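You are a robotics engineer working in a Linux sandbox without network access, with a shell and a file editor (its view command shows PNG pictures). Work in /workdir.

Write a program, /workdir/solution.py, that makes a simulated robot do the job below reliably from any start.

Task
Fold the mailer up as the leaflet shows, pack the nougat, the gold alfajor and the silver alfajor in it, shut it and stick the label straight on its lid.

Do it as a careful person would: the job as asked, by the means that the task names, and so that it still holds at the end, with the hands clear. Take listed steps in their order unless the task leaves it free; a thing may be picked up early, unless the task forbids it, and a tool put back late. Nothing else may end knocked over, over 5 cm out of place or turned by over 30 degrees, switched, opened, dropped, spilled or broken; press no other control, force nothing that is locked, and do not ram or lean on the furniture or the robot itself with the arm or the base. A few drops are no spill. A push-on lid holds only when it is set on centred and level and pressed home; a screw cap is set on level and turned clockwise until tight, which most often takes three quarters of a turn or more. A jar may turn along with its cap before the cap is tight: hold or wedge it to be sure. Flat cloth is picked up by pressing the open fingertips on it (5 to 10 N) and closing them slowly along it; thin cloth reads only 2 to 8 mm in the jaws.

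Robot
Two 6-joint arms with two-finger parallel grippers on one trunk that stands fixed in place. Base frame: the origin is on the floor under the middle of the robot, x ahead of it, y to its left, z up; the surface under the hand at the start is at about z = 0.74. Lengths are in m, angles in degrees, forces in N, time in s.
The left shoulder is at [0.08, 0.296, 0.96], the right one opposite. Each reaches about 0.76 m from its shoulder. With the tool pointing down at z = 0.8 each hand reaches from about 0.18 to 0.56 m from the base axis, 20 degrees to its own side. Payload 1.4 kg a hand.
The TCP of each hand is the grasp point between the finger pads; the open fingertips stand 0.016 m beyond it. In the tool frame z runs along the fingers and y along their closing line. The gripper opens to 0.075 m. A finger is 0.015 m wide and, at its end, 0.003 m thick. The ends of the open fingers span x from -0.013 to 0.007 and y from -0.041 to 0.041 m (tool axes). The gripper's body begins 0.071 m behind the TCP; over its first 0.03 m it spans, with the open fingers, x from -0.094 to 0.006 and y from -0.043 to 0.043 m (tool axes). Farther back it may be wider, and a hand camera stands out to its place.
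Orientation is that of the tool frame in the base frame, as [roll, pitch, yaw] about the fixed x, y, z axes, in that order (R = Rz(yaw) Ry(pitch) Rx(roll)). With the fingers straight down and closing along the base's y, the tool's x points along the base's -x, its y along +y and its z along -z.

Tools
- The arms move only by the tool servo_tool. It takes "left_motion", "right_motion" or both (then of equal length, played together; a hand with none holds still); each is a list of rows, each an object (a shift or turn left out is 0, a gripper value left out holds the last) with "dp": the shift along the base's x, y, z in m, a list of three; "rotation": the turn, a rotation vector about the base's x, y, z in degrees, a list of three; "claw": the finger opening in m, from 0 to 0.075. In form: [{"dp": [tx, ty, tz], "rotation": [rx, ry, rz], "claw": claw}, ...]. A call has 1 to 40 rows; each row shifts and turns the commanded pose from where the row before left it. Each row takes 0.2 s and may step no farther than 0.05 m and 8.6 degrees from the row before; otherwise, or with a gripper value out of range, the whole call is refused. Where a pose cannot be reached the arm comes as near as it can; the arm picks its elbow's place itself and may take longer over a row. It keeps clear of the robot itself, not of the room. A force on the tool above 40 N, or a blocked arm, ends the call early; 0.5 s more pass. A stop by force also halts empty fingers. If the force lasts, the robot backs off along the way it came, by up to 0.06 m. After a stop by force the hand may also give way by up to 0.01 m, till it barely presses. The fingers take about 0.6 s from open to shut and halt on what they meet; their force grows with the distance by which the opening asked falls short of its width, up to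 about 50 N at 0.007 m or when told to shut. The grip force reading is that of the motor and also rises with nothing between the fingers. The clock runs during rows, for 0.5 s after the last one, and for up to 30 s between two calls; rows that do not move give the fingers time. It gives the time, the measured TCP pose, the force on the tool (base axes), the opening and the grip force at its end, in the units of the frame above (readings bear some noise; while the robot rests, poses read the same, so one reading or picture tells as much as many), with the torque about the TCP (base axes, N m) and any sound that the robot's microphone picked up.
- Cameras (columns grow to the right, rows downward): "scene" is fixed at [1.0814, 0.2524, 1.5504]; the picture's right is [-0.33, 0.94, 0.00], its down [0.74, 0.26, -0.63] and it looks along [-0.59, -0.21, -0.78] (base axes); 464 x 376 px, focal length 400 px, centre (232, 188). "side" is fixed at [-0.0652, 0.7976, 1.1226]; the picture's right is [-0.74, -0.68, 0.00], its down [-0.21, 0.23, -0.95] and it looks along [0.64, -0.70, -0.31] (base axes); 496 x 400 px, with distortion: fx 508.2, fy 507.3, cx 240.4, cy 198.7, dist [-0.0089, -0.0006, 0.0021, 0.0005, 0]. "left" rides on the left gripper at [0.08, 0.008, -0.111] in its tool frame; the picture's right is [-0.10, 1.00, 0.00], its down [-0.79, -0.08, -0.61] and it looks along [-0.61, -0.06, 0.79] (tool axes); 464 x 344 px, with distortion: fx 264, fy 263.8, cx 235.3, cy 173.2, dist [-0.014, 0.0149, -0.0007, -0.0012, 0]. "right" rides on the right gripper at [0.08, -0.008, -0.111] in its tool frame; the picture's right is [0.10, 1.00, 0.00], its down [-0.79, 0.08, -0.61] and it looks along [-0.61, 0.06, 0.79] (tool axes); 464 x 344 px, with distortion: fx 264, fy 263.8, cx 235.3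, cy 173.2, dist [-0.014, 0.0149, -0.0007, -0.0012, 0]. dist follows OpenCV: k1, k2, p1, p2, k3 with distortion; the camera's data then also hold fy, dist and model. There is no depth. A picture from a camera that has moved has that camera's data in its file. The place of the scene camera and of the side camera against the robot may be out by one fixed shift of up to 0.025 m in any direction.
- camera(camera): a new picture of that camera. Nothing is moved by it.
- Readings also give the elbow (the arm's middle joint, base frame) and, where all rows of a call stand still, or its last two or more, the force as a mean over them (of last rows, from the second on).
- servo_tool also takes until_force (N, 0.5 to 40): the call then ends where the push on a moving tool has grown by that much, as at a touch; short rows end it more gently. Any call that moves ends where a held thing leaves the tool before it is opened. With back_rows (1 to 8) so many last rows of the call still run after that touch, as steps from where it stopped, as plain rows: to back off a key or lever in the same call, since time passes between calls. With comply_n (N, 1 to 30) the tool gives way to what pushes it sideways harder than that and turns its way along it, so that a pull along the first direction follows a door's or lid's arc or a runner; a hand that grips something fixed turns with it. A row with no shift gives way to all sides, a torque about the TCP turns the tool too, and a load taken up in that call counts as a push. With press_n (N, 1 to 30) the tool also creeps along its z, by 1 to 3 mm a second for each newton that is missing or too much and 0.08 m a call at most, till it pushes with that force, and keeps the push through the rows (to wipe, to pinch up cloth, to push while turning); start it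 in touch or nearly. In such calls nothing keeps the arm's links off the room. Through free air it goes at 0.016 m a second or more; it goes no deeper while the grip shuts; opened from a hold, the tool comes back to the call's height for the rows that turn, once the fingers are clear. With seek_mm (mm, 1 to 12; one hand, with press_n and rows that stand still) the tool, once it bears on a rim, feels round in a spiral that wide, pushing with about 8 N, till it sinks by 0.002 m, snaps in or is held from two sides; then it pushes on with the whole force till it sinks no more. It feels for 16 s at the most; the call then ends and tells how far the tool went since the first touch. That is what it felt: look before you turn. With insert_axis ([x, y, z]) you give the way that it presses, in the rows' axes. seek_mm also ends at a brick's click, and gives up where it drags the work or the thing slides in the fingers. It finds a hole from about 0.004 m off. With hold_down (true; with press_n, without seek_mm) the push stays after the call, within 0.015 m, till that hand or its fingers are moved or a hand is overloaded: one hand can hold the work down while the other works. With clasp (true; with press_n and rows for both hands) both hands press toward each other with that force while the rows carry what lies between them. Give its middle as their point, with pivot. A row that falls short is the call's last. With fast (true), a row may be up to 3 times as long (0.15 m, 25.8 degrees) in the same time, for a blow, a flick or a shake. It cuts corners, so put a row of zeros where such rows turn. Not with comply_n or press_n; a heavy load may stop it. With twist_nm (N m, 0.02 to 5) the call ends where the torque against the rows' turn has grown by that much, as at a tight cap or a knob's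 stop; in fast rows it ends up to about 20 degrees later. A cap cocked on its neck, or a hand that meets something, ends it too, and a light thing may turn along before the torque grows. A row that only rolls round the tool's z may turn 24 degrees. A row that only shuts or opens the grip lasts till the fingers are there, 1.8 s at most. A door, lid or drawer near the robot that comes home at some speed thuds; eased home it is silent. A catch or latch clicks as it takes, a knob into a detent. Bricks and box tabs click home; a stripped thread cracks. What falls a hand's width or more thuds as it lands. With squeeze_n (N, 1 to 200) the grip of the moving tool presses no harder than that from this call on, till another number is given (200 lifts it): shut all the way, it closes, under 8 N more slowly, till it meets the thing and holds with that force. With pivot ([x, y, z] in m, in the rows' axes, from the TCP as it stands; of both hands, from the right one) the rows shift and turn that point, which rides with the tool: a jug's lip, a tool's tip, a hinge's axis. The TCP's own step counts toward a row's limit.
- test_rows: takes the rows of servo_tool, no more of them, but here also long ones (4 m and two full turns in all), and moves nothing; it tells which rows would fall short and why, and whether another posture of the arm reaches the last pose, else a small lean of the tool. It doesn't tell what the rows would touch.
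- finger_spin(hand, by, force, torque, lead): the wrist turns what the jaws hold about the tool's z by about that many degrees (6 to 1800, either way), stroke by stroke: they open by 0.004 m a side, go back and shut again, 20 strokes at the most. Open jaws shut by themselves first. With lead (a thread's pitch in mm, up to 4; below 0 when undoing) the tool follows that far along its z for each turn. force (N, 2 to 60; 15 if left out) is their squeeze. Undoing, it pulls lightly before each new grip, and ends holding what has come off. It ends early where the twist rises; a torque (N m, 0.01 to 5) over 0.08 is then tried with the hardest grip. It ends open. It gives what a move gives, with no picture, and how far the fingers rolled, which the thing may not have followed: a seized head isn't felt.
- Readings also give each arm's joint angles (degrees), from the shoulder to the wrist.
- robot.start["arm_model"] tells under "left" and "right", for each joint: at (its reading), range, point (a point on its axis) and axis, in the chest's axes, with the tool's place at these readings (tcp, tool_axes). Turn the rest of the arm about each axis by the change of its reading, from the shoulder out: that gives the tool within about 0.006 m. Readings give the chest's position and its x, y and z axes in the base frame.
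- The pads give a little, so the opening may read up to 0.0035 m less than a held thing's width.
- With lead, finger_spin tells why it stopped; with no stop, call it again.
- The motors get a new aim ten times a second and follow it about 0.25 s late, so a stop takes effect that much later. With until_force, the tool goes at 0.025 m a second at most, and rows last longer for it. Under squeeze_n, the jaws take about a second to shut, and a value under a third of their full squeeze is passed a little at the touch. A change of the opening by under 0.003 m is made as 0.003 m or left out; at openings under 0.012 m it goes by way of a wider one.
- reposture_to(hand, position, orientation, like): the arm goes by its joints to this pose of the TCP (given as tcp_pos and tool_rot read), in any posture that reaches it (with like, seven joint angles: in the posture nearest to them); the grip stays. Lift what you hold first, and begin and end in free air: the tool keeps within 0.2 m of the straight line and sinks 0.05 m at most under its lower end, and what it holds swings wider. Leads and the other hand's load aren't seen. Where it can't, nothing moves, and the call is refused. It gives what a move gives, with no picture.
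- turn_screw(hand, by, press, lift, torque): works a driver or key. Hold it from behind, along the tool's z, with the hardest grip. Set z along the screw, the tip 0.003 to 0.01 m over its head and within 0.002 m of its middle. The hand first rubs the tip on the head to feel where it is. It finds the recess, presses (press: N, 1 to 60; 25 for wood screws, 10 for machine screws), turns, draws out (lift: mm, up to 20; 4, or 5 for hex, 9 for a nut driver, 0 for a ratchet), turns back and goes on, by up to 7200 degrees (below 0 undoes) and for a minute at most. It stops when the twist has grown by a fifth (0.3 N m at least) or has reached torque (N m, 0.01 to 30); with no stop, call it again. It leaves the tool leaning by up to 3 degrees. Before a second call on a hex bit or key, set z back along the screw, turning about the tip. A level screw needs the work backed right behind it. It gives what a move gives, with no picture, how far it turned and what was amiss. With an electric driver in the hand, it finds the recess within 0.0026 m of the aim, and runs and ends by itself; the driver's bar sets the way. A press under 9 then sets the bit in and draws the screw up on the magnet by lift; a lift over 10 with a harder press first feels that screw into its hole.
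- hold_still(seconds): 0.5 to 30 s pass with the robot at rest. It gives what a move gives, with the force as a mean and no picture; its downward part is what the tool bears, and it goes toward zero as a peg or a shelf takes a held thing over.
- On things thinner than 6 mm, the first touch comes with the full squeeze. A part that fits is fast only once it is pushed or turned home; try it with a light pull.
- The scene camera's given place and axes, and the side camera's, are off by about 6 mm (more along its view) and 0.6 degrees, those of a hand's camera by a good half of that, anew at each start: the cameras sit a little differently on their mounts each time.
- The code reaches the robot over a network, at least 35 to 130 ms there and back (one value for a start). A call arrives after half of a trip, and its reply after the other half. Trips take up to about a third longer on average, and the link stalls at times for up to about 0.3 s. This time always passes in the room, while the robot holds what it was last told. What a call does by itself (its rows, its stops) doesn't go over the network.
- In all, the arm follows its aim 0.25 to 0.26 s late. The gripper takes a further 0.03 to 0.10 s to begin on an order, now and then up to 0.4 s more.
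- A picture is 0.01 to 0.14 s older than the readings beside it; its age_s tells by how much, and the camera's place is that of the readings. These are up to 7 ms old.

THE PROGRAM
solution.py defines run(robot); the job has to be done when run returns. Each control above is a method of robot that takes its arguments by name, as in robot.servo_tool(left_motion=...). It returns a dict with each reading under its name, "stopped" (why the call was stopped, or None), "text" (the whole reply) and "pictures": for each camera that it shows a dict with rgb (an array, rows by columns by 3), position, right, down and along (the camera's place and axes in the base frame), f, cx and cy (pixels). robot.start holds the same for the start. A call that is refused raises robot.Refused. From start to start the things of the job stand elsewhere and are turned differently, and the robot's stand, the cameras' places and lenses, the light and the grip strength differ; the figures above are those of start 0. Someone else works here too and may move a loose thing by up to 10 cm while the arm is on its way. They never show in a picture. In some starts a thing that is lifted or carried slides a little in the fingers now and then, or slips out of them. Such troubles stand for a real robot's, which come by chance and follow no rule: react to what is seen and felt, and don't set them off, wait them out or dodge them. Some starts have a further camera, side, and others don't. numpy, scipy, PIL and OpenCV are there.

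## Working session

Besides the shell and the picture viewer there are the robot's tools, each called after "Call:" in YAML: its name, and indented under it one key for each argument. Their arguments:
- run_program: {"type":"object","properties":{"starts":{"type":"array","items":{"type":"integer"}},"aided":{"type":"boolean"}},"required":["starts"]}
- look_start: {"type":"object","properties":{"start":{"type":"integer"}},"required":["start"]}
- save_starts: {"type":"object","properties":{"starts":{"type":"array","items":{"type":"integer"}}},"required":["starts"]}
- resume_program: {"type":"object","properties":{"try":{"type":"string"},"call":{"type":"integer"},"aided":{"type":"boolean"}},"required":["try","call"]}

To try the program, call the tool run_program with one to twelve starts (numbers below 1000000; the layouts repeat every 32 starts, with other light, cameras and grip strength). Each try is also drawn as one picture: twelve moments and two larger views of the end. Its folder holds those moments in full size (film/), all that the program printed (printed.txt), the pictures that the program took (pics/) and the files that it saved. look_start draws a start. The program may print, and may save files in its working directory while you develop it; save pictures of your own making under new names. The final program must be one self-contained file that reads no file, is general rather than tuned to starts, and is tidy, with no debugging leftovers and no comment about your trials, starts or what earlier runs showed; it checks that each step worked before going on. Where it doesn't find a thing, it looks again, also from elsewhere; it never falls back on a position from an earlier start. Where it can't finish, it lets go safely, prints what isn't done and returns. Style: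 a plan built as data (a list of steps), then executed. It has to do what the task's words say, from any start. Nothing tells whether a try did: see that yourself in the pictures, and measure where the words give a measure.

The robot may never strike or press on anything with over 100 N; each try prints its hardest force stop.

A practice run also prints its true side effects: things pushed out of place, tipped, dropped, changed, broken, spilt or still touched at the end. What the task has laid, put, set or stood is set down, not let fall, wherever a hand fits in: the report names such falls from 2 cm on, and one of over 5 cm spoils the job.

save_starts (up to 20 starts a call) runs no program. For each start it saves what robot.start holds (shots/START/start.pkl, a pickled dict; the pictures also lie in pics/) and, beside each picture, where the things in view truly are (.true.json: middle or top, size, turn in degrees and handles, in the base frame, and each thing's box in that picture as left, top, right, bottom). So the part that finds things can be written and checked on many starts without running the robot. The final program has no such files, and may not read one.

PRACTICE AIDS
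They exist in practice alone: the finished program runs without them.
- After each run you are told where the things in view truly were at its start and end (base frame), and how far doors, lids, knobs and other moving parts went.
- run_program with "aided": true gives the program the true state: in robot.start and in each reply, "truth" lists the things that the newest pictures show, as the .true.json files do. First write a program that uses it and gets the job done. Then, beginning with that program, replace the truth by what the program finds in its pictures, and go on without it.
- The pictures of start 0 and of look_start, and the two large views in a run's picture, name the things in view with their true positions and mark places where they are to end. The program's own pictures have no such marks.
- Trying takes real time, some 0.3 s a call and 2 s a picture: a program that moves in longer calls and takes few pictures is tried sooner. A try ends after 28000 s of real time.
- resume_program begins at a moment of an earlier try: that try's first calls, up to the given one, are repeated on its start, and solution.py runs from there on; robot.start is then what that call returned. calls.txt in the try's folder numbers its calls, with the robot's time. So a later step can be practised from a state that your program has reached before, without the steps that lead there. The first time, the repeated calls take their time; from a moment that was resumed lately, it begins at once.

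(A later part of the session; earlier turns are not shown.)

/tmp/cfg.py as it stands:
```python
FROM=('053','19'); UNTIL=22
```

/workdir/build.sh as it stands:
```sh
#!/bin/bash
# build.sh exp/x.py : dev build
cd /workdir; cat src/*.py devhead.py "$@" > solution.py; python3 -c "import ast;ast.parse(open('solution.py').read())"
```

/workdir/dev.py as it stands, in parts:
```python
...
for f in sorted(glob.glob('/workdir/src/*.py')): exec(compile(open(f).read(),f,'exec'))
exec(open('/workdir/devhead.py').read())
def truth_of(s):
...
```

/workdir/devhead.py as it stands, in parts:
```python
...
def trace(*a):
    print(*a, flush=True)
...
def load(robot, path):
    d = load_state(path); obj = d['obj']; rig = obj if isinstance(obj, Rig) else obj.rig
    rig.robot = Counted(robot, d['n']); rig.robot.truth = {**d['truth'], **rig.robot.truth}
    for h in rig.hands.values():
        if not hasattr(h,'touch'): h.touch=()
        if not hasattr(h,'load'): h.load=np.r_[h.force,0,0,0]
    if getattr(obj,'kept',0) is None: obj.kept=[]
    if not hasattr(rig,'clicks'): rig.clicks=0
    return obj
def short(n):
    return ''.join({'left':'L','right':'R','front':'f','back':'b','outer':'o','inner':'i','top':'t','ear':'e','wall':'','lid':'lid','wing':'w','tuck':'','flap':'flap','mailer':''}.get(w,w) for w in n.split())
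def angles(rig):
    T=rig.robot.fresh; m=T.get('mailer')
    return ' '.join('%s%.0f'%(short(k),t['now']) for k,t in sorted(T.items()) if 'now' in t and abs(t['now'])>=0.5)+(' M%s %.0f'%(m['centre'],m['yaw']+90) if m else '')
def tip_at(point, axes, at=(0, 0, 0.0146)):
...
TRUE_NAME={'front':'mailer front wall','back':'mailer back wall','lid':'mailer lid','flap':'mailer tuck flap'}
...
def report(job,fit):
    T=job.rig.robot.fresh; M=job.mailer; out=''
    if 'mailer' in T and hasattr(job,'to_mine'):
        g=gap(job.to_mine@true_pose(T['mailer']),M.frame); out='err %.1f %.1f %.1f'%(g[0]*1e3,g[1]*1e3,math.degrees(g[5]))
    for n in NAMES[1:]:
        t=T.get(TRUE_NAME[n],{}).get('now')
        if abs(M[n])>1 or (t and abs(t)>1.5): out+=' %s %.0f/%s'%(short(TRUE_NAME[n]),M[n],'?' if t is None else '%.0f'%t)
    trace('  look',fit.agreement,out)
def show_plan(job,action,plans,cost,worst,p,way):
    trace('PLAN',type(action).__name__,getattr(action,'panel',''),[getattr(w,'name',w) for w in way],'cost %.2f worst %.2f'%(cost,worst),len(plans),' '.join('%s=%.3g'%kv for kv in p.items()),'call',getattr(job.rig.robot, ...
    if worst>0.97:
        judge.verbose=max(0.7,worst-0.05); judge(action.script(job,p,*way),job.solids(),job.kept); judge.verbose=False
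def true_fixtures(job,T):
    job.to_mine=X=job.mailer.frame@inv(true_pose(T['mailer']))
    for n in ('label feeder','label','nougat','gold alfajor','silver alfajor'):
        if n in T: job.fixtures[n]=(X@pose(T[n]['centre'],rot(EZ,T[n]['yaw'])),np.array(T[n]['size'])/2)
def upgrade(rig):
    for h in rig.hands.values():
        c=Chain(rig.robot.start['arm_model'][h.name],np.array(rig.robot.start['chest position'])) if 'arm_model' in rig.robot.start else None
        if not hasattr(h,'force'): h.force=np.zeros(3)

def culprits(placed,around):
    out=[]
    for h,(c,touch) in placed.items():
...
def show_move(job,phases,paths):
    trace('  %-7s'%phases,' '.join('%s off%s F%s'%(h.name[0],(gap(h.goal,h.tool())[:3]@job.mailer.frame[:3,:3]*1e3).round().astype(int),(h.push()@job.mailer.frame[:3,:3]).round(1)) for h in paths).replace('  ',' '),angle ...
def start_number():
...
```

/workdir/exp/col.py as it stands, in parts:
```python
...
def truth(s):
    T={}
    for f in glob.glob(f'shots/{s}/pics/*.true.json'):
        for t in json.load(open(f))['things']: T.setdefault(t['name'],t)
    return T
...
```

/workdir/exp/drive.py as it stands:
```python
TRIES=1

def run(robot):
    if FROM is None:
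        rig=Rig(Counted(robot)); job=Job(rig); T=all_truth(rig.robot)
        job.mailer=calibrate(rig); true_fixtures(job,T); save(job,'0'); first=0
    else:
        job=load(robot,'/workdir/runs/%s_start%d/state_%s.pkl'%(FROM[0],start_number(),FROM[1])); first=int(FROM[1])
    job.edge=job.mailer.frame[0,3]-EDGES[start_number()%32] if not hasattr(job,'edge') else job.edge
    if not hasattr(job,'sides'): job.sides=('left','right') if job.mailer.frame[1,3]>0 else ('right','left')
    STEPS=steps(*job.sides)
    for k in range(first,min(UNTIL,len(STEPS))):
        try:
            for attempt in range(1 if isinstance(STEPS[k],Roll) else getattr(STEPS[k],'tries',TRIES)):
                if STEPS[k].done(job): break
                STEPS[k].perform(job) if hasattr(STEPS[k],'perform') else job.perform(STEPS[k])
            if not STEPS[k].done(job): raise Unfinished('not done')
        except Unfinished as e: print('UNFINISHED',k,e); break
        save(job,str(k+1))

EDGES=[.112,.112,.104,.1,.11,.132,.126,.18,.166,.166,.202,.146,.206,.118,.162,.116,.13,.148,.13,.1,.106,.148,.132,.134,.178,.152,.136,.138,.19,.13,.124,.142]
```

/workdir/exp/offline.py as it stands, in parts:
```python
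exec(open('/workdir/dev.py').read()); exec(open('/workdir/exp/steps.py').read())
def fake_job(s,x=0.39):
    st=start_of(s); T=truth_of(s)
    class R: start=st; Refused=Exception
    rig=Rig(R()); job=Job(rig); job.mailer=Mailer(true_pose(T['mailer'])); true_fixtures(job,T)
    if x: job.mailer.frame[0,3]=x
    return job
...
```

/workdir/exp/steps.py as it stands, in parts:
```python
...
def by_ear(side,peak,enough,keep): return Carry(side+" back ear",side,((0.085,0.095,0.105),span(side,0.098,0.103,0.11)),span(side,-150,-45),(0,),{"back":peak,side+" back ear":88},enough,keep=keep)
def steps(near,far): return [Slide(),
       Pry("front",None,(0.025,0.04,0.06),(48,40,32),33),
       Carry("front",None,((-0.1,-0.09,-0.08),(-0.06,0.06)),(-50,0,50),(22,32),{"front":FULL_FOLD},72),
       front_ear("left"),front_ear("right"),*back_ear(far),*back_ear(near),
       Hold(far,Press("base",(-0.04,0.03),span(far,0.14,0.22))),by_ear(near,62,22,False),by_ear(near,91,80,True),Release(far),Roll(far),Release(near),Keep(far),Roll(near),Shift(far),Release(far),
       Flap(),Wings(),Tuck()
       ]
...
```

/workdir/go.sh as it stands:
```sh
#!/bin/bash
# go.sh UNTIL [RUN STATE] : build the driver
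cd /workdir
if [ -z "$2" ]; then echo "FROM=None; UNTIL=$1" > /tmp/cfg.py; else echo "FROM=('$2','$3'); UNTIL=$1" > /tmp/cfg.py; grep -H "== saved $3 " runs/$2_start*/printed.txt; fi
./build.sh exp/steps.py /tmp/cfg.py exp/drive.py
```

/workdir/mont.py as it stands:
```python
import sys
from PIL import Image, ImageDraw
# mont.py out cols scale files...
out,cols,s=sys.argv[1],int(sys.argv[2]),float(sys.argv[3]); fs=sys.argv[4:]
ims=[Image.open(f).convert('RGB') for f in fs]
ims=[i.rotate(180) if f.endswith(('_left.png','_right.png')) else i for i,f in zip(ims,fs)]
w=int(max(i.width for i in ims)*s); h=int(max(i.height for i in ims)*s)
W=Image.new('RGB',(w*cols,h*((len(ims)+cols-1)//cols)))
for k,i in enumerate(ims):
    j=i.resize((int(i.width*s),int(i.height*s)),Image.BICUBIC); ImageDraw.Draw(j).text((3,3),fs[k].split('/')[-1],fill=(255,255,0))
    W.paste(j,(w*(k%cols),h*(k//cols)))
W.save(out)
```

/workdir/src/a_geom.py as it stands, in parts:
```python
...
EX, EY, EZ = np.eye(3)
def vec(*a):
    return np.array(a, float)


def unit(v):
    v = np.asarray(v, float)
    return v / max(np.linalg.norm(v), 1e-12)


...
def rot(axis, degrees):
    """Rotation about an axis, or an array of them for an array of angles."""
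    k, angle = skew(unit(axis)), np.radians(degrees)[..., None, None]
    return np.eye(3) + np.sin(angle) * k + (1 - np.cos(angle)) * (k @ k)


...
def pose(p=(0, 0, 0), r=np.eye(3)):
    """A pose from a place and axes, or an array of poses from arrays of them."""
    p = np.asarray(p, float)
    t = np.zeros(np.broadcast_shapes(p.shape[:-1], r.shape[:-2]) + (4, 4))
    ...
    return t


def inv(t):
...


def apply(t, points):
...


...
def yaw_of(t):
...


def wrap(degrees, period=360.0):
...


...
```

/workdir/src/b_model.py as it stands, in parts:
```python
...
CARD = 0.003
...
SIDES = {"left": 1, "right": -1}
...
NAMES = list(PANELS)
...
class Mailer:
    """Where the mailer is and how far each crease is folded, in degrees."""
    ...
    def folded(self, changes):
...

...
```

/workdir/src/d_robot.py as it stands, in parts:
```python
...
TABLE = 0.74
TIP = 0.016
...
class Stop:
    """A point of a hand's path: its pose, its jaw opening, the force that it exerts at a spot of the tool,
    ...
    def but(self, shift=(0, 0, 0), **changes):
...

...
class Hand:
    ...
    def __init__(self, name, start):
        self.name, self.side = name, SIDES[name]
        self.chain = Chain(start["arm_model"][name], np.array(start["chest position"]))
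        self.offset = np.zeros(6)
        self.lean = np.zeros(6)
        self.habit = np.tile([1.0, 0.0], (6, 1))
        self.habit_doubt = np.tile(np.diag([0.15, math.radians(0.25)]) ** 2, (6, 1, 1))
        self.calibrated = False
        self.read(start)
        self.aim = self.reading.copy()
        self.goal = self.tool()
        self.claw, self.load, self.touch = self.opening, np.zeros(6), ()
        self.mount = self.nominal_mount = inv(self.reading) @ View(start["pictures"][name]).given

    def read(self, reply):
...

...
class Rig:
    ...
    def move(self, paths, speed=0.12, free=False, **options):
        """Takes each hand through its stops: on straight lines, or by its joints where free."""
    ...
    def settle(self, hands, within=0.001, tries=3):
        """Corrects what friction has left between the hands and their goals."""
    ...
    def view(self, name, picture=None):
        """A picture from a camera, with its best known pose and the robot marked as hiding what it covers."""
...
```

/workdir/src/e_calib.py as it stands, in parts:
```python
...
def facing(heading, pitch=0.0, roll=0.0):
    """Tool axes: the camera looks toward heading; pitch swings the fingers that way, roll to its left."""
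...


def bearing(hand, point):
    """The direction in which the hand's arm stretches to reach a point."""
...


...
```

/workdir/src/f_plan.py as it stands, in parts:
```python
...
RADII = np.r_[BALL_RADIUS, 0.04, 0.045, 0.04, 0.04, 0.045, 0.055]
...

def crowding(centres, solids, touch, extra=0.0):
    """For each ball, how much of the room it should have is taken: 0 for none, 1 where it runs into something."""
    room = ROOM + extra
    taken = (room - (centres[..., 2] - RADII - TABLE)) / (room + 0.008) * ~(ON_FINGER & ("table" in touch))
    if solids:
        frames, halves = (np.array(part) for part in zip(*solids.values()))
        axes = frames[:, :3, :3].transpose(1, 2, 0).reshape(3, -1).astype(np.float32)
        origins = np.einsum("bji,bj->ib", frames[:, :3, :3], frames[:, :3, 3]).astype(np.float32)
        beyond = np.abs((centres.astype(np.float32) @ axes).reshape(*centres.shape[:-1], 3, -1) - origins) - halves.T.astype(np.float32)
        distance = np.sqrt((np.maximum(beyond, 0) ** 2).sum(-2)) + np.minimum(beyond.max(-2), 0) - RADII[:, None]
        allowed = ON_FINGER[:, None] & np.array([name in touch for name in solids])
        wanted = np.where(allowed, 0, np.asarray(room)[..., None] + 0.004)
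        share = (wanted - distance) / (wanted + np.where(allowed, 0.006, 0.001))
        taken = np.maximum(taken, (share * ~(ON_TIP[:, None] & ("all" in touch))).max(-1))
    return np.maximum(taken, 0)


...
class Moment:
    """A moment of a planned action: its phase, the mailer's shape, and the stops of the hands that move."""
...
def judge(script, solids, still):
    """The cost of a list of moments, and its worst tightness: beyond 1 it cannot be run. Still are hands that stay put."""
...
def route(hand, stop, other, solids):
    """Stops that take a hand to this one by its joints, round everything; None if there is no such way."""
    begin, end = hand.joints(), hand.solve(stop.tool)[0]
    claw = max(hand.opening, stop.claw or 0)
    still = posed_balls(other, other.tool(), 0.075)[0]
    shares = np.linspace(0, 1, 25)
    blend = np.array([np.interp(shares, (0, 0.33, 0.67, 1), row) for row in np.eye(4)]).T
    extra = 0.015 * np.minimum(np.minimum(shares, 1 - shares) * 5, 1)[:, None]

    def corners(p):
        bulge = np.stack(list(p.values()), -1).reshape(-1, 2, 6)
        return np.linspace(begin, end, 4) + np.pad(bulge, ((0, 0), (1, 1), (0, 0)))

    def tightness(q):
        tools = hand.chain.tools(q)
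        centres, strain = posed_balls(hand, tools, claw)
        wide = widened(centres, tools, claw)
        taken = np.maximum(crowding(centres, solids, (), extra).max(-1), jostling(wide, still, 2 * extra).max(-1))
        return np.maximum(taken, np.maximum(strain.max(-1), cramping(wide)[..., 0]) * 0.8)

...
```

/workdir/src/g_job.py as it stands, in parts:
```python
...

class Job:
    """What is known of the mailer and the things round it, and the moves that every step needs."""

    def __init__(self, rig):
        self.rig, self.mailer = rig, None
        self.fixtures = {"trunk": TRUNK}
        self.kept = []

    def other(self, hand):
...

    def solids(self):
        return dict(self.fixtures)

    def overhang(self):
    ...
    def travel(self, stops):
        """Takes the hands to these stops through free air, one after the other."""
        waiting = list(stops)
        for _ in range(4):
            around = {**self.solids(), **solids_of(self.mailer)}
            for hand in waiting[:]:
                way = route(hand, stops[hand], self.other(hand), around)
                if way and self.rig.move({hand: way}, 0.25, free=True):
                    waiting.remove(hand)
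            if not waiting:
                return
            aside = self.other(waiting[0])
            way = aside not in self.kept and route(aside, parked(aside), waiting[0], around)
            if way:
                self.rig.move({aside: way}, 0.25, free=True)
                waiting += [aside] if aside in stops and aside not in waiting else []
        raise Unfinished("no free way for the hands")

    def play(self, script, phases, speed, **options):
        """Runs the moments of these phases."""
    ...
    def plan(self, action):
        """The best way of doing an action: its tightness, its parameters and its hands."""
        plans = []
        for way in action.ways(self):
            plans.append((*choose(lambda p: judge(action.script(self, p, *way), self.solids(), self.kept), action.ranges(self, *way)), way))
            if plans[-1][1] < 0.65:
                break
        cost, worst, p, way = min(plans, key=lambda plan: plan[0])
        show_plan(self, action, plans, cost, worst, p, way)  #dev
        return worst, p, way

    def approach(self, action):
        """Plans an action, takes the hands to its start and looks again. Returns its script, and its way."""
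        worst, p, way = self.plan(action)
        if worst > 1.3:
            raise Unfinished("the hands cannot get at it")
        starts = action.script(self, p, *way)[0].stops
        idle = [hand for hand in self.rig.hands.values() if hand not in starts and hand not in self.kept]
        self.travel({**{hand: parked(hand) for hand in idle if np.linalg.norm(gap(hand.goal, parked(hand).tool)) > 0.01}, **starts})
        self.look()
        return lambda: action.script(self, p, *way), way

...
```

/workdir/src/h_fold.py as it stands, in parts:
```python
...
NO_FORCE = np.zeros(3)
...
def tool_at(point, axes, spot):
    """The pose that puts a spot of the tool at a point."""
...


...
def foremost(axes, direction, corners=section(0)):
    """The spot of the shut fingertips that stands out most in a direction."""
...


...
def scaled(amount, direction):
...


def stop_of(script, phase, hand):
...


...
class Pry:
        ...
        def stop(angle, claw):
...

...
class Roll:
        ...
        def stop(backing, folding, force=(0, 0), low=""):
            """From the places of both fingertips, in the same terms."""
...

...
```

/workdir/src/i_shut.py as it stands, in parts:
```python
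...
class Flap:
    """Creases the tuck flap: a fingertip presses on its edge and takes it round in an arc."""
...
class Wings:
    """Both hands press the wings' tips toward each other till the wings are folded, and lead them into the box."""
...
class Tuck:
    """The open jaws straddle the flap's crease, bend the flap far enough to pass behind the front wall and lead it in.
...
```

Call:
resume_program:
  try: "053_start14"
  call: 350
  aided: true

```text
start 14: the program ran to its end; ended at 832 s after 42 calls; force stops 0; side effects: none; picture: runs/054_start14/film.png
truly, at the start (base frame, m): mailer middle [0.456, 0.097, 0.741], turned -85.0 degrees; nougat middle [0.643, 0.29, 0.748], turned -30.0 degrees; mailer inside top [0.46, 0.097, 0.743], turned -85.0 degrees; gold alfajor middle [0.465, -0.243, 0.749], turned -52.0 degrees; silver alfajor middle [0.514, -0.333, 0.749], turned 104.0 degrees; label middle [0.549, -0.16, 0.815], turned -93.0 degrees; mailer front wall middle [0.366, 0.089, 0.741], turned to -0.0 degrees (shut 90.0, open 0.0); mailer left front ear middle [0.358, 0.193, 0.741], turned to -0.0 degrees (shut 90.0, open 0.0); mailer right inner wall middle [0.473, -0.102, 0.741], turned to 0.0 degrees (shut 90.0, open 0.0); mailer left outer wall middle [0.445, 0.216, 0.741], turned to -0.0 degrees (shut 90.0, open 0.0); mailer right front ear middle [0.376, -0.015, 0.741], turned to -0.0 degrees (shut 90.0, open 0.0); mailer right wall top middle [0.469, -0.063, 0.741], turned to 0.0 degrees (shut 90.0, open 0.0); mailer left wall top middle [0.442, 0.256, 0.741], turned to 0.0 degrees (shut 90.0, open 0.0); mailer right outer wall middle [0.466, -0.023, 0.741], turned to -0.0 degrees (shut 90.0, open 0.0); mailer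 left inner wall middle [0.439, 0.295, 0.741], turned to 0.0 degrees (shut 90.0, open 0.0); label feeder middle [0.59, -0.163, 0.777], turned -93.0 degrees
truly, at the end (base frame, m): mailer middle [0.514, 0.002, 0.741], turned -90.0 degrees; nougat middle [0.643, 0.29, 0.748], turned -30.0 degrees; mailer inside top [0.518, 0.002, 0.743], turned -90.0 degrees; gold alfajor middle [0.465, -0.243, 0.749], turned -52.0 degrees; silver alfajor middle [0.514, -0.333, 0.749], turned 104.0 degrees; label middle [0.549, -0.16, 0.815], turned -93.0 degrees; mailer tuck flap middle [0.483, 0.002, 0.923], turned to 1.4 degrees (shut 90.0, open 0.0); mailer lid middle [0.535, 0.002, 0.856], turned to 37.1 degrees (shut 90.0, open 0.0); mailer left lid wing middle [0.537, 0.101, 0.856], turned to -1.2 degrees (shut 90.0, open 0.0); mailer right lid wing middle [0.535, -0.097, 0.856], turned to -1.2 degrees (shut 90.0, open 0.0); mailer front wall middle [0.459, 0.002, 0.778], turned to 89.5 degrees (shut 90.0, open 0.0); mailer left wall top middle [0.514, 0.082, 0.814], turned to 90.6 degrees (shut 90.0, open 0.0); mailer right wall top middle [0.513, -0.078, 0.815], turned to 89.9 degrees (shut 90.0, open 0.0); mailer left inner wall middle [0.514, 0.078, 0.779], turned to 88.9 degrees (shut 90.0, open 0.0); mailer left outer wall middle [0.514, 0.085, 0.778], turned to 89.6 degrees (shut 90.0, open 0.0); mailer right inner wall middle [0.513, -0.075, 0.779], turned to 89.5 degrees (shut 90.0, open 0.0)
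truly, parts that move: mailer front wall turns from 90 (shut) to 0 (open) degrees: -0 at the start, -0 to 89.5 on the way, 89.5 at the end; mailer left front ear turns from 90 (shut) to 0 (open) degrees: -0 at the start, -0 to 89.5 on the way, 89.5 at the end; mailer right inner wall turns from 90 (shut) to 0 (open) degrees: 0 at the start, 0 to 89.8 on the way, 89.5 at the end; mailer left outer wall turns from 90 (shut) to 0 (open) degrees: -0 at the start, -0 to 89.6 on the way, 89.6 at the end; mailer right front ear turns from 90 (shut) to 0 (open) degrees: -0 at the start, -0 to 89.5 on the way, 89.5 at the end; mailer right wall top turns from 90 (shut) to 0 (open) degrees: 0 at the start, 0 to 90.7 on the way, 89.9 at the end; mailer left wall top turns from 90 (shut) to 0 (open) degrees: 0 at the start, 0 to 90.6 on the way, 90.6 at the end; mailer right outer wall turns from 90 (shut) to 0 (open) degrees: -0 at the start, -0 to 90 on the way, 89.6 at the end
01, 0.741] 2
  ease    l off[0 2 2] F[ 0.4 -0.5 -0.5] f89 Li89 Llidw-1 Lo90 Lt91 lid36 Ri90 Rlidw-1 Rt90 flap1 M[0.509, 0.002, 0.741] 0
  look [(3, 441), (17, 207), (20, 198)] err -102.9 -5.5 1.2 f 89/89 b 88/? lid 4/36 flap 33/1 Lfe 90/? Lbe 90/? Lo 89/90 Lt 90/91 Li 90/89 Rfe 90/? Rbe 90/? Ro 93/? Rt 90/90 Ri 90/90
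PLAN Flap  ['left'] cost 0.04 worst 0.08 1 v=0.00116 heading=3.7 pitch=18.5 roll=-5.16 call 365
  look [(2, 435), (24, 170), (21, 197)] err -103.8 -4.3 0.2 f 89/89 b 87/? lid 2/36 flap 31/1 Lfe 90/? Lbe 90/? Lo 89/90 Lt 90/91 Li 90/89 Rfe 90/? Rbe 90/? Ro 93/? Rt 90/90 Ri 90/90
  near    l off[-2 2 0] F[ 0.1 -0.1 -0.6] f89 Li89 Llidw-1 Lo90 Lt91 lid36 Ri90 Rlidw-1 Rt90 flap1 M[0.509, 0.002, 0.741] 0
  press   l off[-1 4 -6] F[ 0. -0.1 -2.2] f89 Li89 Llidw-1 Lo90 Lt91 lid36 Ri90 Rlidw-1 Rt90 flap1 M[0.509, 0.002, 0.741] 0
  fold    l off[7 2 0] F[ 0. -0. -0.6] f90 Li89 Llidw-1 Lo90 Lt91 lid37 Ri90 Rlidw-1 Rt90 flap1 M[0.512, 0.002, 0.741] 0
  dwell   l off[9 1 0] F[-0.  0. -0.5] f90 Li89 Llidw-1 Lo90 Lt91 lid37 Ri90 Rlidw-1 Rt90 flap1 M[0.512, 0.002, 0.742] 0
  ease    l off[-2 1 0] F[ 0.1 -0.2 -0.7] f90 Li89 Llidw-1 Lo90 Lt91 lid37 Ri90 Rlidw-1 Rt90 flap1 M[0.512, 0.002, 0.741] 0
  look [(2, 439), (23, 201), (24, 200)] err -105.8 -3.5 0.6 f 89/90 b 87/? lid 4/37 flap 34/1 Lfe 90/? Lbe 90/? Lo 89/90 Lt 90/91 Li 90/89 Rfe 90/? Rbe 90/? Ro 93/? Rt 90/90 Ri 90/90
PLAN Flap  ['left'] cost 0.03 worst 0.06 1 v=0.00103 heading=2.87 pitch=17.9 roll=-6.04 call 378
  look [(2, 439), (24, 171), (22, 196)] err -105.0 -1.8 -0.1 f 89/90 b 86/? lid 4/37 flap 32/1 Lfe 90/? Lbe 90/? Lo 89/90 Lt 90/91 Li 90/89 Rfe 90/? Rbe 90/? Ro 93/? Rt 90/90 Ri 90/90
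  near    l off[-2 1 0] F[ 0.1 -0.3 -0.2] f90 Li89 Llidw-1 Lo90 Lt91 lid37 Ri90 Rlidw-1 Rt90 flap1 M[0.512, 0.002, 0.741] 0
  press   l off[-2 2 -2] F[ 0.4 0. -3.3] f90 Li89 Llidw-1 Lo90 Lt91 lid37 Ri90 Rlidw-1 Rt90 flap1 M[0.512, 0.002, 0.741] 0
  fold    l off[7 2 3] F[ 0.6 -0.4 -1.7] f90 Li89 Llidw-1 Lo90 Lt91 lid37 Ri90 Rlidw-1 Rt90 flap1 M[0.513, 0.002, 0.742] 0
  dwell   l off[8 2 3] F[ 0.5 -0.3 -1.5] f90 Li89 Llidw-1 Lo90 Lt91 lid37 Ri90 Rlidw-1 Rt90 flap1 M[0.514, 0.002, 0.742] 0
  ease    l off[-2 1 1] F[ 0.2 -0.2 -1.1] f90 Li89 Llidw-1 Lo90 Lt91 lid37 Ri90 Rlidw-1 Rt90 flap1 M[0.514, 0.002, 0.741] 0
  look [(0, 437), (20, 200), (24, 199)] err -106.3 -3.2 -0.0 f 89/90 b 86/? lid 5/37 flap 33/1 Lfe 90/? Lbe 90/? Lo 89/90 Lt 90/91 Li 90/89 Rfe 90/? Rbe 90/? Ro 93/? Rt 90/90 Ri 90/90
UNFINISHED 19 not done
```

```bash
cd /workdir; head -12 runs/054_start14/printed.txt | cut -c1-220; python3 mont.py v/a.png 4 0.7 runs/054_start14/film/0[0-3]*.png $(ls runs/054_start14/pics/*.png | tail -18 | head -4)
```

```text
PLAN Flap  ['left'] cost 0.10 worst 0.10 1 v=0.00231 heading=4.69 pitch=20.2 roll=-9.25 call 350
  look [(344, 404), (81, 104), (140, 198)] err -2.1 -4.5 -0.3 f 89/? b 89/90 Lfe 90/? Lbe 90/? Lo 89/90 Lt 90/90 Li 90/89 Rfe 90/? Rbe 90/? Ro 92/? Rt 90/90 Ri 90/90
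  near    l off[-1 2 1] F[ 0. -0.3 -0.9] b90 Li89 Llidw1 Lo90 Lt90 Ri90 Rt90 M[0.398, 0.004, 0.741] 1
  press   l off[-3 2 2] F[ 0.5 -0.4 -4. ] b90 Li89 Llidw1 Lo90 Lt90 Ri90 Rt90 M[0.398, 0.004, 0.741] 0
  fold    l off[ 6 -1 6] F[ 1.3 -0.3 -2.7] f89 Li89 Llidw-12 Lo90 Lt90 lid66 Ri90 Rlidw-13 Rt90 flap10 M[0.507, 0.002, 0.741] 2
  dwell   l off[ 7 -1 7] F[ 1.3 -0.4 -2.7] f89 Li89 Llidw-12 Lo90 Lt91 lid65 Ri89 Rlidw-13 Rt90 flap9 M[0.508, 0.001, 0.741] 2
  ease    l off[0 2 2] F[ 0.4 -0.5 -0.5] f89 Li89 Llidw-1 Lo90 Lt91 lid36 Ri90 Rlidw-1 Rt90 flap1 M[0.509, 0.002, 0.741] 0
  look [(3, 441), (17, 207), (20, 198)] err -102.9 -5.5 1.2 f 89/89 b 88/? lid 4/36 flap 33/1 Lfe 90/? Lbe 90/? Lo 89/90 Lt 90/91 Li 90/89 Rfe 90/? Rbe 90/? Ro 93/? Rt 90/90 Ri 90/90
PLAN Flap  ['left'] cost 0.04 worst 0.08 1 v=0.00116 heading=3.7 pitch=18.5 roll=-5.16 call 365
  look [(2, 435), (24, 170), (21, 197)] err -103.8 -4.3 0.2 f 89/89 b 87/? lid 2/36 flap 31/1 Lfe 90/? Lbe 90/? Lo 89/90 Lt 90/91 Li 90/89 Rfe 90/? Rbe 90/? Ro 93/? Rt 90/90 Ri 90/90
  near    l off[-2 2 0] F[ 0.1 -0.1 -0.6] f89 Li89 Llidw-1 Lo90 Lt91 lid36 Ri90 Rlidw-1 Rt90 flap1 M[0.509, 0.002, 0.741] 0
  press   l off[-1 4 -6] F[ 0. -0.1 -2.2] f89 Li89 Llidw-1 Lo90 Lt91 lid36 Ri90 Rlidw-1 Rt90 flap1 M[0.509, 0.002, 0.741] 0
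```

View /workdir/v/a.png

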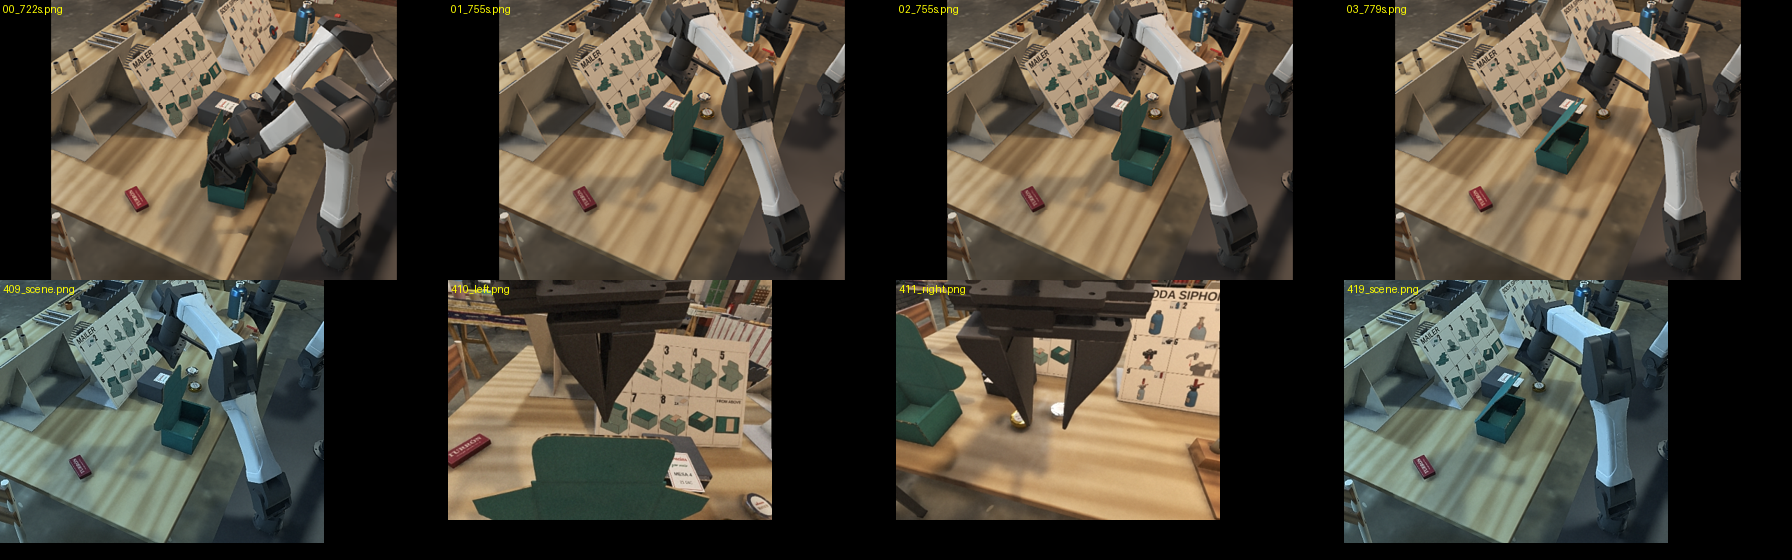

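```bash
cd /workdir
cat > src/i_pack.py <<'E'


# ---------------------------------------------------------------- packing

GENTLE = 4.5


class Drag:
    """Draws a thing that lies too far off nearer, under a fingertip."""

    tries, PRESS, STROKE = 6, 3.5, 0.12

    def __init__(self, name, side):
        self.name, self.side, self.ignores = name, side, (name,)

    def done(self, job):
        return job.plan(Pick(self.name, self.side))[0] < 0.7

    def ways(self, job):
        return [(job.rig.hands[self.side],)]

    def ranges(self, job, hand):
        return {"turn": (-100, 100), "lean": (10, 35, 64)}

    def look(self, job):
        job.find(self.name)

    def script(self, job, p, hand):
        thing = job.things[self.name]
        top = apply(thing.frame, EZ * thing.halves[2])
        way = (job.handy_place(hand) - top) * (1, 1, 0)
        axes = rot(rot(EZ, bearing(hand, top)) @ EY, -p["lean"]) @ facing(bearing(hand, top) + p["turn"])
        down = Stop(tool_at(top, axes, foremost(axes, -EZ)), 0.0, -self.PRESS * EZ)
        pulling = down.but(force=self.PRESS * (0.5 * unit(way) - EZ))
        there = pulling.but(unit(way) * min(self.STROKE, np.linalg.norm(way)))
        stops = [("start", down.but(EZ * 0.05, force=NO_FORCE)), ("near", down.but(EZ * 0.008, force=NO_FORCE)), ("press", down.but(force=NO_FORCE)),
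                 ("press", down), ("drag", pulling), ("drag", there), ("leave", there.but(force=NO_FORCE)), ("leave", there.but(EZ * 0.06, force=NO_FORCE))]
        return [Moment(phase, job.mailer, {hand: stop}) for phase, stop in stops]

    def run(self, job, script, hand):
        script = script()
        job.play(script, "near", 0.08)
        job.rig.settle([hand], 0.0015, 2)
        job.play(script, "press", 0.02)
        job.play(script, "drag", 0.04)
        job.play(script, "leave", 0.08)
        job.find(self.name)


class Pick:
    """Takes a thing off the table with a gentle grip."""

    tries = 3

    def __init__(self, name, side):
        self.name, self.side, self.ignores = name, side, (name,)

    def done(self, job):
        return job.rig.hands[self.side].carries is not None

    def ways(self, job):
        return [(job.rig.hands[self.side],)]

    def ranges(self, job, hand):
        return {"turn": (-110, 110), "pitch": (18, 29, 38)}

    def look(self, job):
        job.find(self.name)

    def script(self, job, p, hand):
        thing = job.things[self.name]
        centre = thing.frame[:3, 3]
        heading = bearing(hand, centre) + p["turn"]
        axes = facing(heading if thing.round else heading + wrap(yaw_of(thing.frame) - heading, 180), p["pitch"])
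        tool = tool_at(centre, axes, vec(-0.002, 0, TIP - 0.004))
        tool[..., 2, 3] = tool_at(EZ * (centre[2] - thing.halves[2] + 0.003), axes, vec(0.007, 0, TIP))[..., 2, 3]
        around = Stop(tool, min(0.075, 2 * thing.halves[1] + 0.024), touch=("table",))
        held = around.but(claw=2 * thing.halves[1])
        stops = [("start", around.but(EZ * 0.06)), ("near", around.but(EZ * 0.022)), ("around", around), ("lift", held.but(EZ * 0.01)), ("lift", held.but(EZ * 0.1))]
        return [Moment(phase, job.mailer, {hand: stop}) for phase, stop in stops]

    def run(self, job, script, hand):
        script, thing, rig = script(), job.things[self.name], job.rig
        job.play(script, "near", 0.08)
        rig.settle([hand], 0.0015, 2)
        job.play(script, "around", 0.04)
        rig.grip(hand, 0.0, squeeze_n=GENTLE)
        grip = inv(hand.tool()) @ thing.frame
        grip[1, 3] = 0
        trace("  opening", hand.opening, hand.squeeze)  #dev
        if thing.fits(hand.opening):
            job.play(script, "lift", 0.08, jaws=False)
        if thing.fits(hand.opening):
            hand.carries, hand.grip = job.things.pop(self.name), grip
        else:
            rig.grip(hand, 0.075, squeeze_n=200)
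            rig.move({hand: script[0].stops[hand]}, 0.08)


class Put:
    """Sets the thing that a hand carries down in the box."""

    tries = 1

    def __init__(self, name, side, place):
        self.name, self.side, self.place = name, side, place

    def done(self, job):
        return job.rig.hands[self.side].carries is None

    def ways(self, job):
        return [(job.rig.hands[self.side],)]

    def ranges(self, job, hand):
        taken = math.degrees(math.acos(-hand.grip[2, 2]))
        return {"heading": (-20, 0, 20) if hand.carries.round else (-4, 0, 4), "pitch": (taken - 8, taken, taken + 8), "roll": (-10, 0, 10)}

    def script(self, job, p, hand):
        thing, frame = hand.carries, job.mailer.frame
        axes = facing(yaw_of(frame) + p["heading"], p["pitch"], p["roll"])
        sunk = np.abs((axes @ hand.grip[:3, :3])[..., 2, :]) @ thing.halves
        tool = tool_at(apply(frame, self.place) + scaled(sunk + CARD / 2 + 0.002, EZ), axes, hand.grip[:3, 3])
        down = Stop(tool, 2 * thing.halves[1], touch=("base", *job.things))
        loose, out = down.but(claw=down.claw + 0.008), apply(frame, (-0.01, 0.5 * self.place[1], 0.105)) - apply(frame, self.place)
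        stops = [("start", down.but(out)), ("down", down.but(EZ * 0.05)), ("down", down.but(EZ * 0.012)), ("set", down),
                 ("leave", loose.but(EZ * 0.025)), ("leave", loose.but(out))]
        return [Moment(phase, job.mailer, {hand: stop}) for phase, stop in stops[:4] + [("open", loose)] + stops[4:]]

    def run(self, job, script, hand):
        script, thing, rig = script(), hand.carries, job.rig
        job.play(script, "down", 0.06, jaws=False)
        rig.settle([hand], 0.0015, 2)
        job.play(script, "set", 0.03, jaws=False)
        place = hand.tool() @ hand.grip
        rig.grip(hand, stop_of(script, "open", hand).claw, squeeze_n=200)
        thing.frame = pose((*place[:2, 3], TABLE + CARD + self.place[2] + thing.halves[2]), rot(EZ, yaw_of(place)))
        job.things[self.name], hand.carries = thing, None
        job.play(script, "leave", 0.06)
E
python3 - <<'E'
p='/workdir/src/g_job.py'; s=open(p).read()
s=s.replace('''class Job:''','''class Thing:
    """A loose thing that is to be packed."""

    def __init__(self, frame, halves):
        self.frame, self.halves, self.round = frame, halves, halves[0] == halves[1]

    def fits(self, opening):
        return abs(opening - 2 * self.halves[1]) < 0.007


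class Job:''')
s=s.replace('''        self.kept = []
''','''        self.things, self.kept = {}, []
''',1)
s=s.replace('''    def solids(self):
        return dict(self.fixtures)
''','''    def solids(self, ignored=()):
        return {**self.fixtures, **{name: (thing.frame, thing.halves) for name, thing in self.things.items() if name not in ignored}}

    def handy_place(self, hand):
        return apply(self.mailer.frame, (0.03, hand.side * 0.22, 0))
''')
s=s.replace("if way and self.rig.move({hand: way}, 0.25, free=True):","if way and self.rig.move({hand: way}, 0.25, free=True, jaws=hand.carries is None):")
s=s.replace("self.rig.move({aside: way}, 0.25, free=True)","self.rig.move({aside: way}, 0.25, free=True, jaws=aside.carries is None)")
s=s.replace("judge(action.script(self, p, *way), self.solids(), self.kept)","judge(action.script(self, p, *way), self.solids(getattr(action, \"ignores\", ())), self.kept)")
s=s.replace('''        self.look()
        return lambda''','''        action.look(self) if hasattr(action, "look") else self.look()
        return lambda''')
open(p,'w').write(s)
p='/workdir/src/d_robot.py'; s=open(p).read()
s=s.replace("        self.calibrated = False\n","        self.calibrated, self.carries, self.grip = False, None, None\n")
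open(p,'w').write(s)
p='/workdir/src/f_plan.py'; s=open(p).read()
s=s.replace("def crowding(centres, solids, touch, extra=0.0):","def crowding(centres, solids, touch, extra=0.0, radii=RADII):")
s=s.replace("(centres[..., 2] - RADII - TABLE)","(centres[..., 2] - radii - TABLE)").replace("np.minimum(beyond.max(-2), 0) - RADII[:, None]","np.minimum(beyond.max(-2), 0) - radii[:, None]")
s=s.replace("crowding(centres, solids, (), extra).max(-1)","crowding(centres, solids, (), extra, radii).max(-1)")
s=s.replace("    shares = np.linspace(0, 1, 25)\n","    radii = RADII + 0.028 * (hand.carries is not None) * (np.arange(len(RADII)) < 4)\n    shares = np.linspace(0, 1, 25)\n")
s=s.replace("    claw = max(hand.opening, stop.claw or 0)\n","    claw = max(hand.opening, stop.claw or 0)\n")
open(p,'w').write(s)
p='/workdir/devhead.py'; s=open(p).read()
s=s.replace("    if not hasattr(rig,'clicks'): rig.clicks=0\n","""    if not hasattr(rig,'clicks'): rig.clicks=0
    for h in rig.hands.values():
        if not hasattr(h,'carries'): h.carries=h.grip=None
    if not isinstance(obj,Rig) and not hasattr(obj,'things'):
        obj.things={n:Thing(*obj.fixtures.pop(n)) for n in ('nougat','gold alfajor','silver alfajor')}
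""")
s=s.replace("    for n in ('label feeder','label','nougat','gold alfajor','silver alfajor'):\n        if n in T: job.fixtures[n]=(X@pose(T[n]['centre'],rot(EZ,T[n]['yaw'])),np.array(T[n]['size'])/2)",
"""    for n in ('label feeder','label','nougat','gold alfajor','silver alfajor'):
        if n in T:
            b=(X@pose(T[n]['centre'],rot(EZ,T[n]['yaw'])),np.array(T[n]['size'])/2)
            if n.startswith('label'): job.fixtures[n]=b
            else: job.things[n]=Thing(*b)
def true_find(job,name):
    for c in ['scene']+list(SIDES): job.rig.view(c)
    t=job.rig.robot.truth[name]; job.things[name].frame=job.to_mine@pose(t['centre'],rot(EZ,t['yaw'])); trace('  found',name,t['centre'],t['yaw'],name in job.rig.robot.fresh)
if not hasattr(Job,'find'): Job.find=true_find""")
s=s.replace("job.solids(),job.kept); judge.verbose=False","job.solids(getattr(action,'ignores',())),job.kept); judge.verbose=False")
s=s.replace("getattr(action,'panel','')","getattr(action,'panel',getattr(action,'name',''))")
s=s.replace("for h in paths).replace('  ',' '),angles(job.rig))","for h in paths).replace('  ',' '),angles(job.rig))")
s=s.replace("if 'now' in t and abs(t['now'])>=0.5)+","if 'now' in t and abs(t['now'])>=0.5 and (abs(t['now']-90)>2.5 or 'lid' in k or 'flap' in k))+''.join(' %s%s'%(k[:4],t['centre']) for k,t in T.items() if k in WATCH)+")
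s=s.replace("def angles(rig):","WATCH=[]\ndef angles(rig):")
s=s.replace("if abs(M[n])>1 or (t and abs(t)>1.5): out+=","if (abs(M[n])>1 or (t and abs(t)>1.5)) and not (abs(M[n]-90)<3.5 and (t is None or abs(t-90)<2.5) and 'lid' not in TRUE_NAME[n]): out+=")
open(p,'w').write(s)
p='/workdir/exp/steps.py'; s=open(p).read()
s=s.replace("Flap(),Wings(),Tuck()","*pack('nougat','left',(0.004,-0.036,0)),*pack('gold alfajor','right',(0.004,0.022,0)),*pack('silver alfajor','right',(0.004,0.022,0.018)),Flap(),Wings(),Tuck()")
s=s.replace("def steps(near","def pack(name,side,place): return [Drag(name,side),Pick(name,side),Put(name,side,place)]\ndef steps(near")
open(p,'w').write(s)
p='/workdir/exp/drive.py'; s=open(p).read()
s=s.replace("        try:\n","        WATCH[:]=[getattr(STEPS[k],'name','')]\n        try:\n")
open(p,'w').write(s)
E
mv src/i_shut.py src/j_shut.py
cat > /tmp/w.py <<'E'
exec(open('/workdir/exp/offline.py').read().split("if __name__")[0])
BODY={n:90 for n in NAMES[1:] if n.split()[-1] in('front','back','ear','outer','top','inner')}
def boxed(s,x,y,yaw):
    job=fake_job(s); job.mailer=Mailer(pose((x,y,0.7415),rot(EZ,yaw))).folded(BODY)
    return job
for s in (14,30):
  job=boxed(s,0.39,0.02,3)
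  for a in steps('left','right')[19:28]:
    h=job.rig.hands[a.side]
    if isinstance(a,Drag):
        for k in range(3):
            if a.done(job): break
            w,p,way=job.plan(a); sc=a.script(job,p,*way); job.things[a.name].frame[:2,3]+=sc[-1].stops[h].tool[:2,3]-sc[0].stops[h].tool[:2,3]
    elif isinstance(a,Pick):
        w,p,way=job.plan(a); sc=a.script(job,p,*way); h.carries=job.things.pop(a.name); h.grip=inv(stop_of(sc,'around',h).tool)@h.carries.frame
    else:
        w,p,way=job.plan(a); sc=a.script(job,p,*way); h.carries.frame=stop_of(sc,'set',h).tool@h.grip; job.things[a.name]=h.carries; h.carries=None
E
time python3 /tmp/w.py
```

```text
PLAN Pick nougat ['left'] cost 0.00 worst 0.00 1 turn=-23.4 pitch=29 call 0
PLAN Pick nougat ['left'] cost 0.00 worst 0.00 1 turn=33.4 pitch=29 call 0
PLAN Put nougat ['left'] cost 2.13 worst 0.68 1 heading=-1.06 pitch=37 roll=-8.03 call 0
PLAN Pick gold alfajor ['right'] cost 0.00 worst 0.00 1 turn=4.74 pitch=29 call 0
PLAN Pick gold alfajor ['right'] cost 0.00 worst 0.00 1 turn=57.7 pitch=29 call 0
PLAN Put gold alfajor ['right'] cost 2.07 worst 0.72 1 heading=0.567 pitch=36.2 roll=3.95 call 0
PLAN Pick silver alfajor ['right'] cost 0.00 worst 0.00 1 turn=77.6 pitch=29 call 0
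PLAN Pick silver alfajor ['right'] cost 0.00 worst 0.00 1 turn=11.9 pitch=29 call 0
PLAN Put silver alfajor ['right'] cost 0.54 worst 0.21 1 heading=-3.89 pitch=37 roll=6.42 call 0
PLAN Pick nougat ['left'] cost 38962.50 worst 88.35 1 turn=12.4 pitch=29.6 call 0
  key lift ['left'] [(88.35, 2), (0.0, 0), (0.0, 0)] []
PLAN Drag nougat ['left'] cost 0.08 worst 0.00 1 turn=100 lean=50.2 call 0
PLAN Pick nougat ['left'] cost 5214.81 worst 34.97 1 turn=71.4 pitch=27.7 call 0
  key lift ['left'] [(34.97, 2), (0.0, 0), (0.0, 0)] []
PLAN Drag nougat ['left'] cost 0.00 worst 0.00 1 turn=2.91 lean=35 call 0
PLAN Pick nougat ['left'] cost 0.00 worst 0.00 1 turn=48.6 pitch=29 call 0
PLAN Pick nougat ['left'] cost 0.00 worst 0.00 1 turn=88.1 pitch=29 call 0
PLAN Put nougat ['left'] cost 2.13 worst 0.68 1 heading=-1.04 pitch=37 roll=-8.03 call 0
PLAN Pick gold alfajor ['right'] cost 0.00 worst 0.00 1 turn=82.7 pitch=29 call 0
PLAN Pick gold alfajor ['right'] cost 0.00 worst 0.00 1 turn=-37.4 pitch=29 call 0
PLAN Put gold alfajor ['right'] cost 2.16 worst 0.74 1 heading=0.351 pitch=35.9 roll=2.94 call 0
PLAN Pick silver alfajor ['right'] cost 0.00 worst 0.00 1 turn=36.7 pitch=29 call 0
PLAN Pick silver alfajor ['right'] cost 0.00 worst 0.00 1 turn=25.4 pitch=29 call 0
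PLAN Put silver alfajor ['right'] cost 0.60 worst 0.25 1 heading=-3.72 pitch=37 roll=6.5 call 0
real	0m14.919s
user	0m14.007s
sys	0m1.096s
```

```bash
cd /workdir; sed -i 's/"pitch": (18, 29, 38)/"pitch": (24, 34, 38)/' src/i_pack.py
python3 - <<'E'
p='/workdir/exp/drive.py'; s=open(p).read()
s=s.replace("                if STEPS[k].done(job): break","                if not (k in FORCE and attempt==0) and STEPS[k].done(job): break")
s=s.replace("TRIES=1\nTRIES=1","TRIES=1").replace("def run(robot):","FORCE=globals().get('FORCE',())\ndef run(robot):")
open(p,'w').write(s)
p='/workdir/go.sh'; s=open(p).read()
s=s.replace("./build.sh","echo \"$EXTRA\" >> /tmp/cfg.py\n./build.sh")
open(p,'w').write(s)
E
EXTRA='FORCE=(19,)' ./go.sh 28 053 19
```

```text
runs/053_start14/printed.txt:== saved 19 call 350 sim 732 real 104 {'servo_tool': [4, 9, 0, 732], 'camera': [6, 4, 6, 0]}
```

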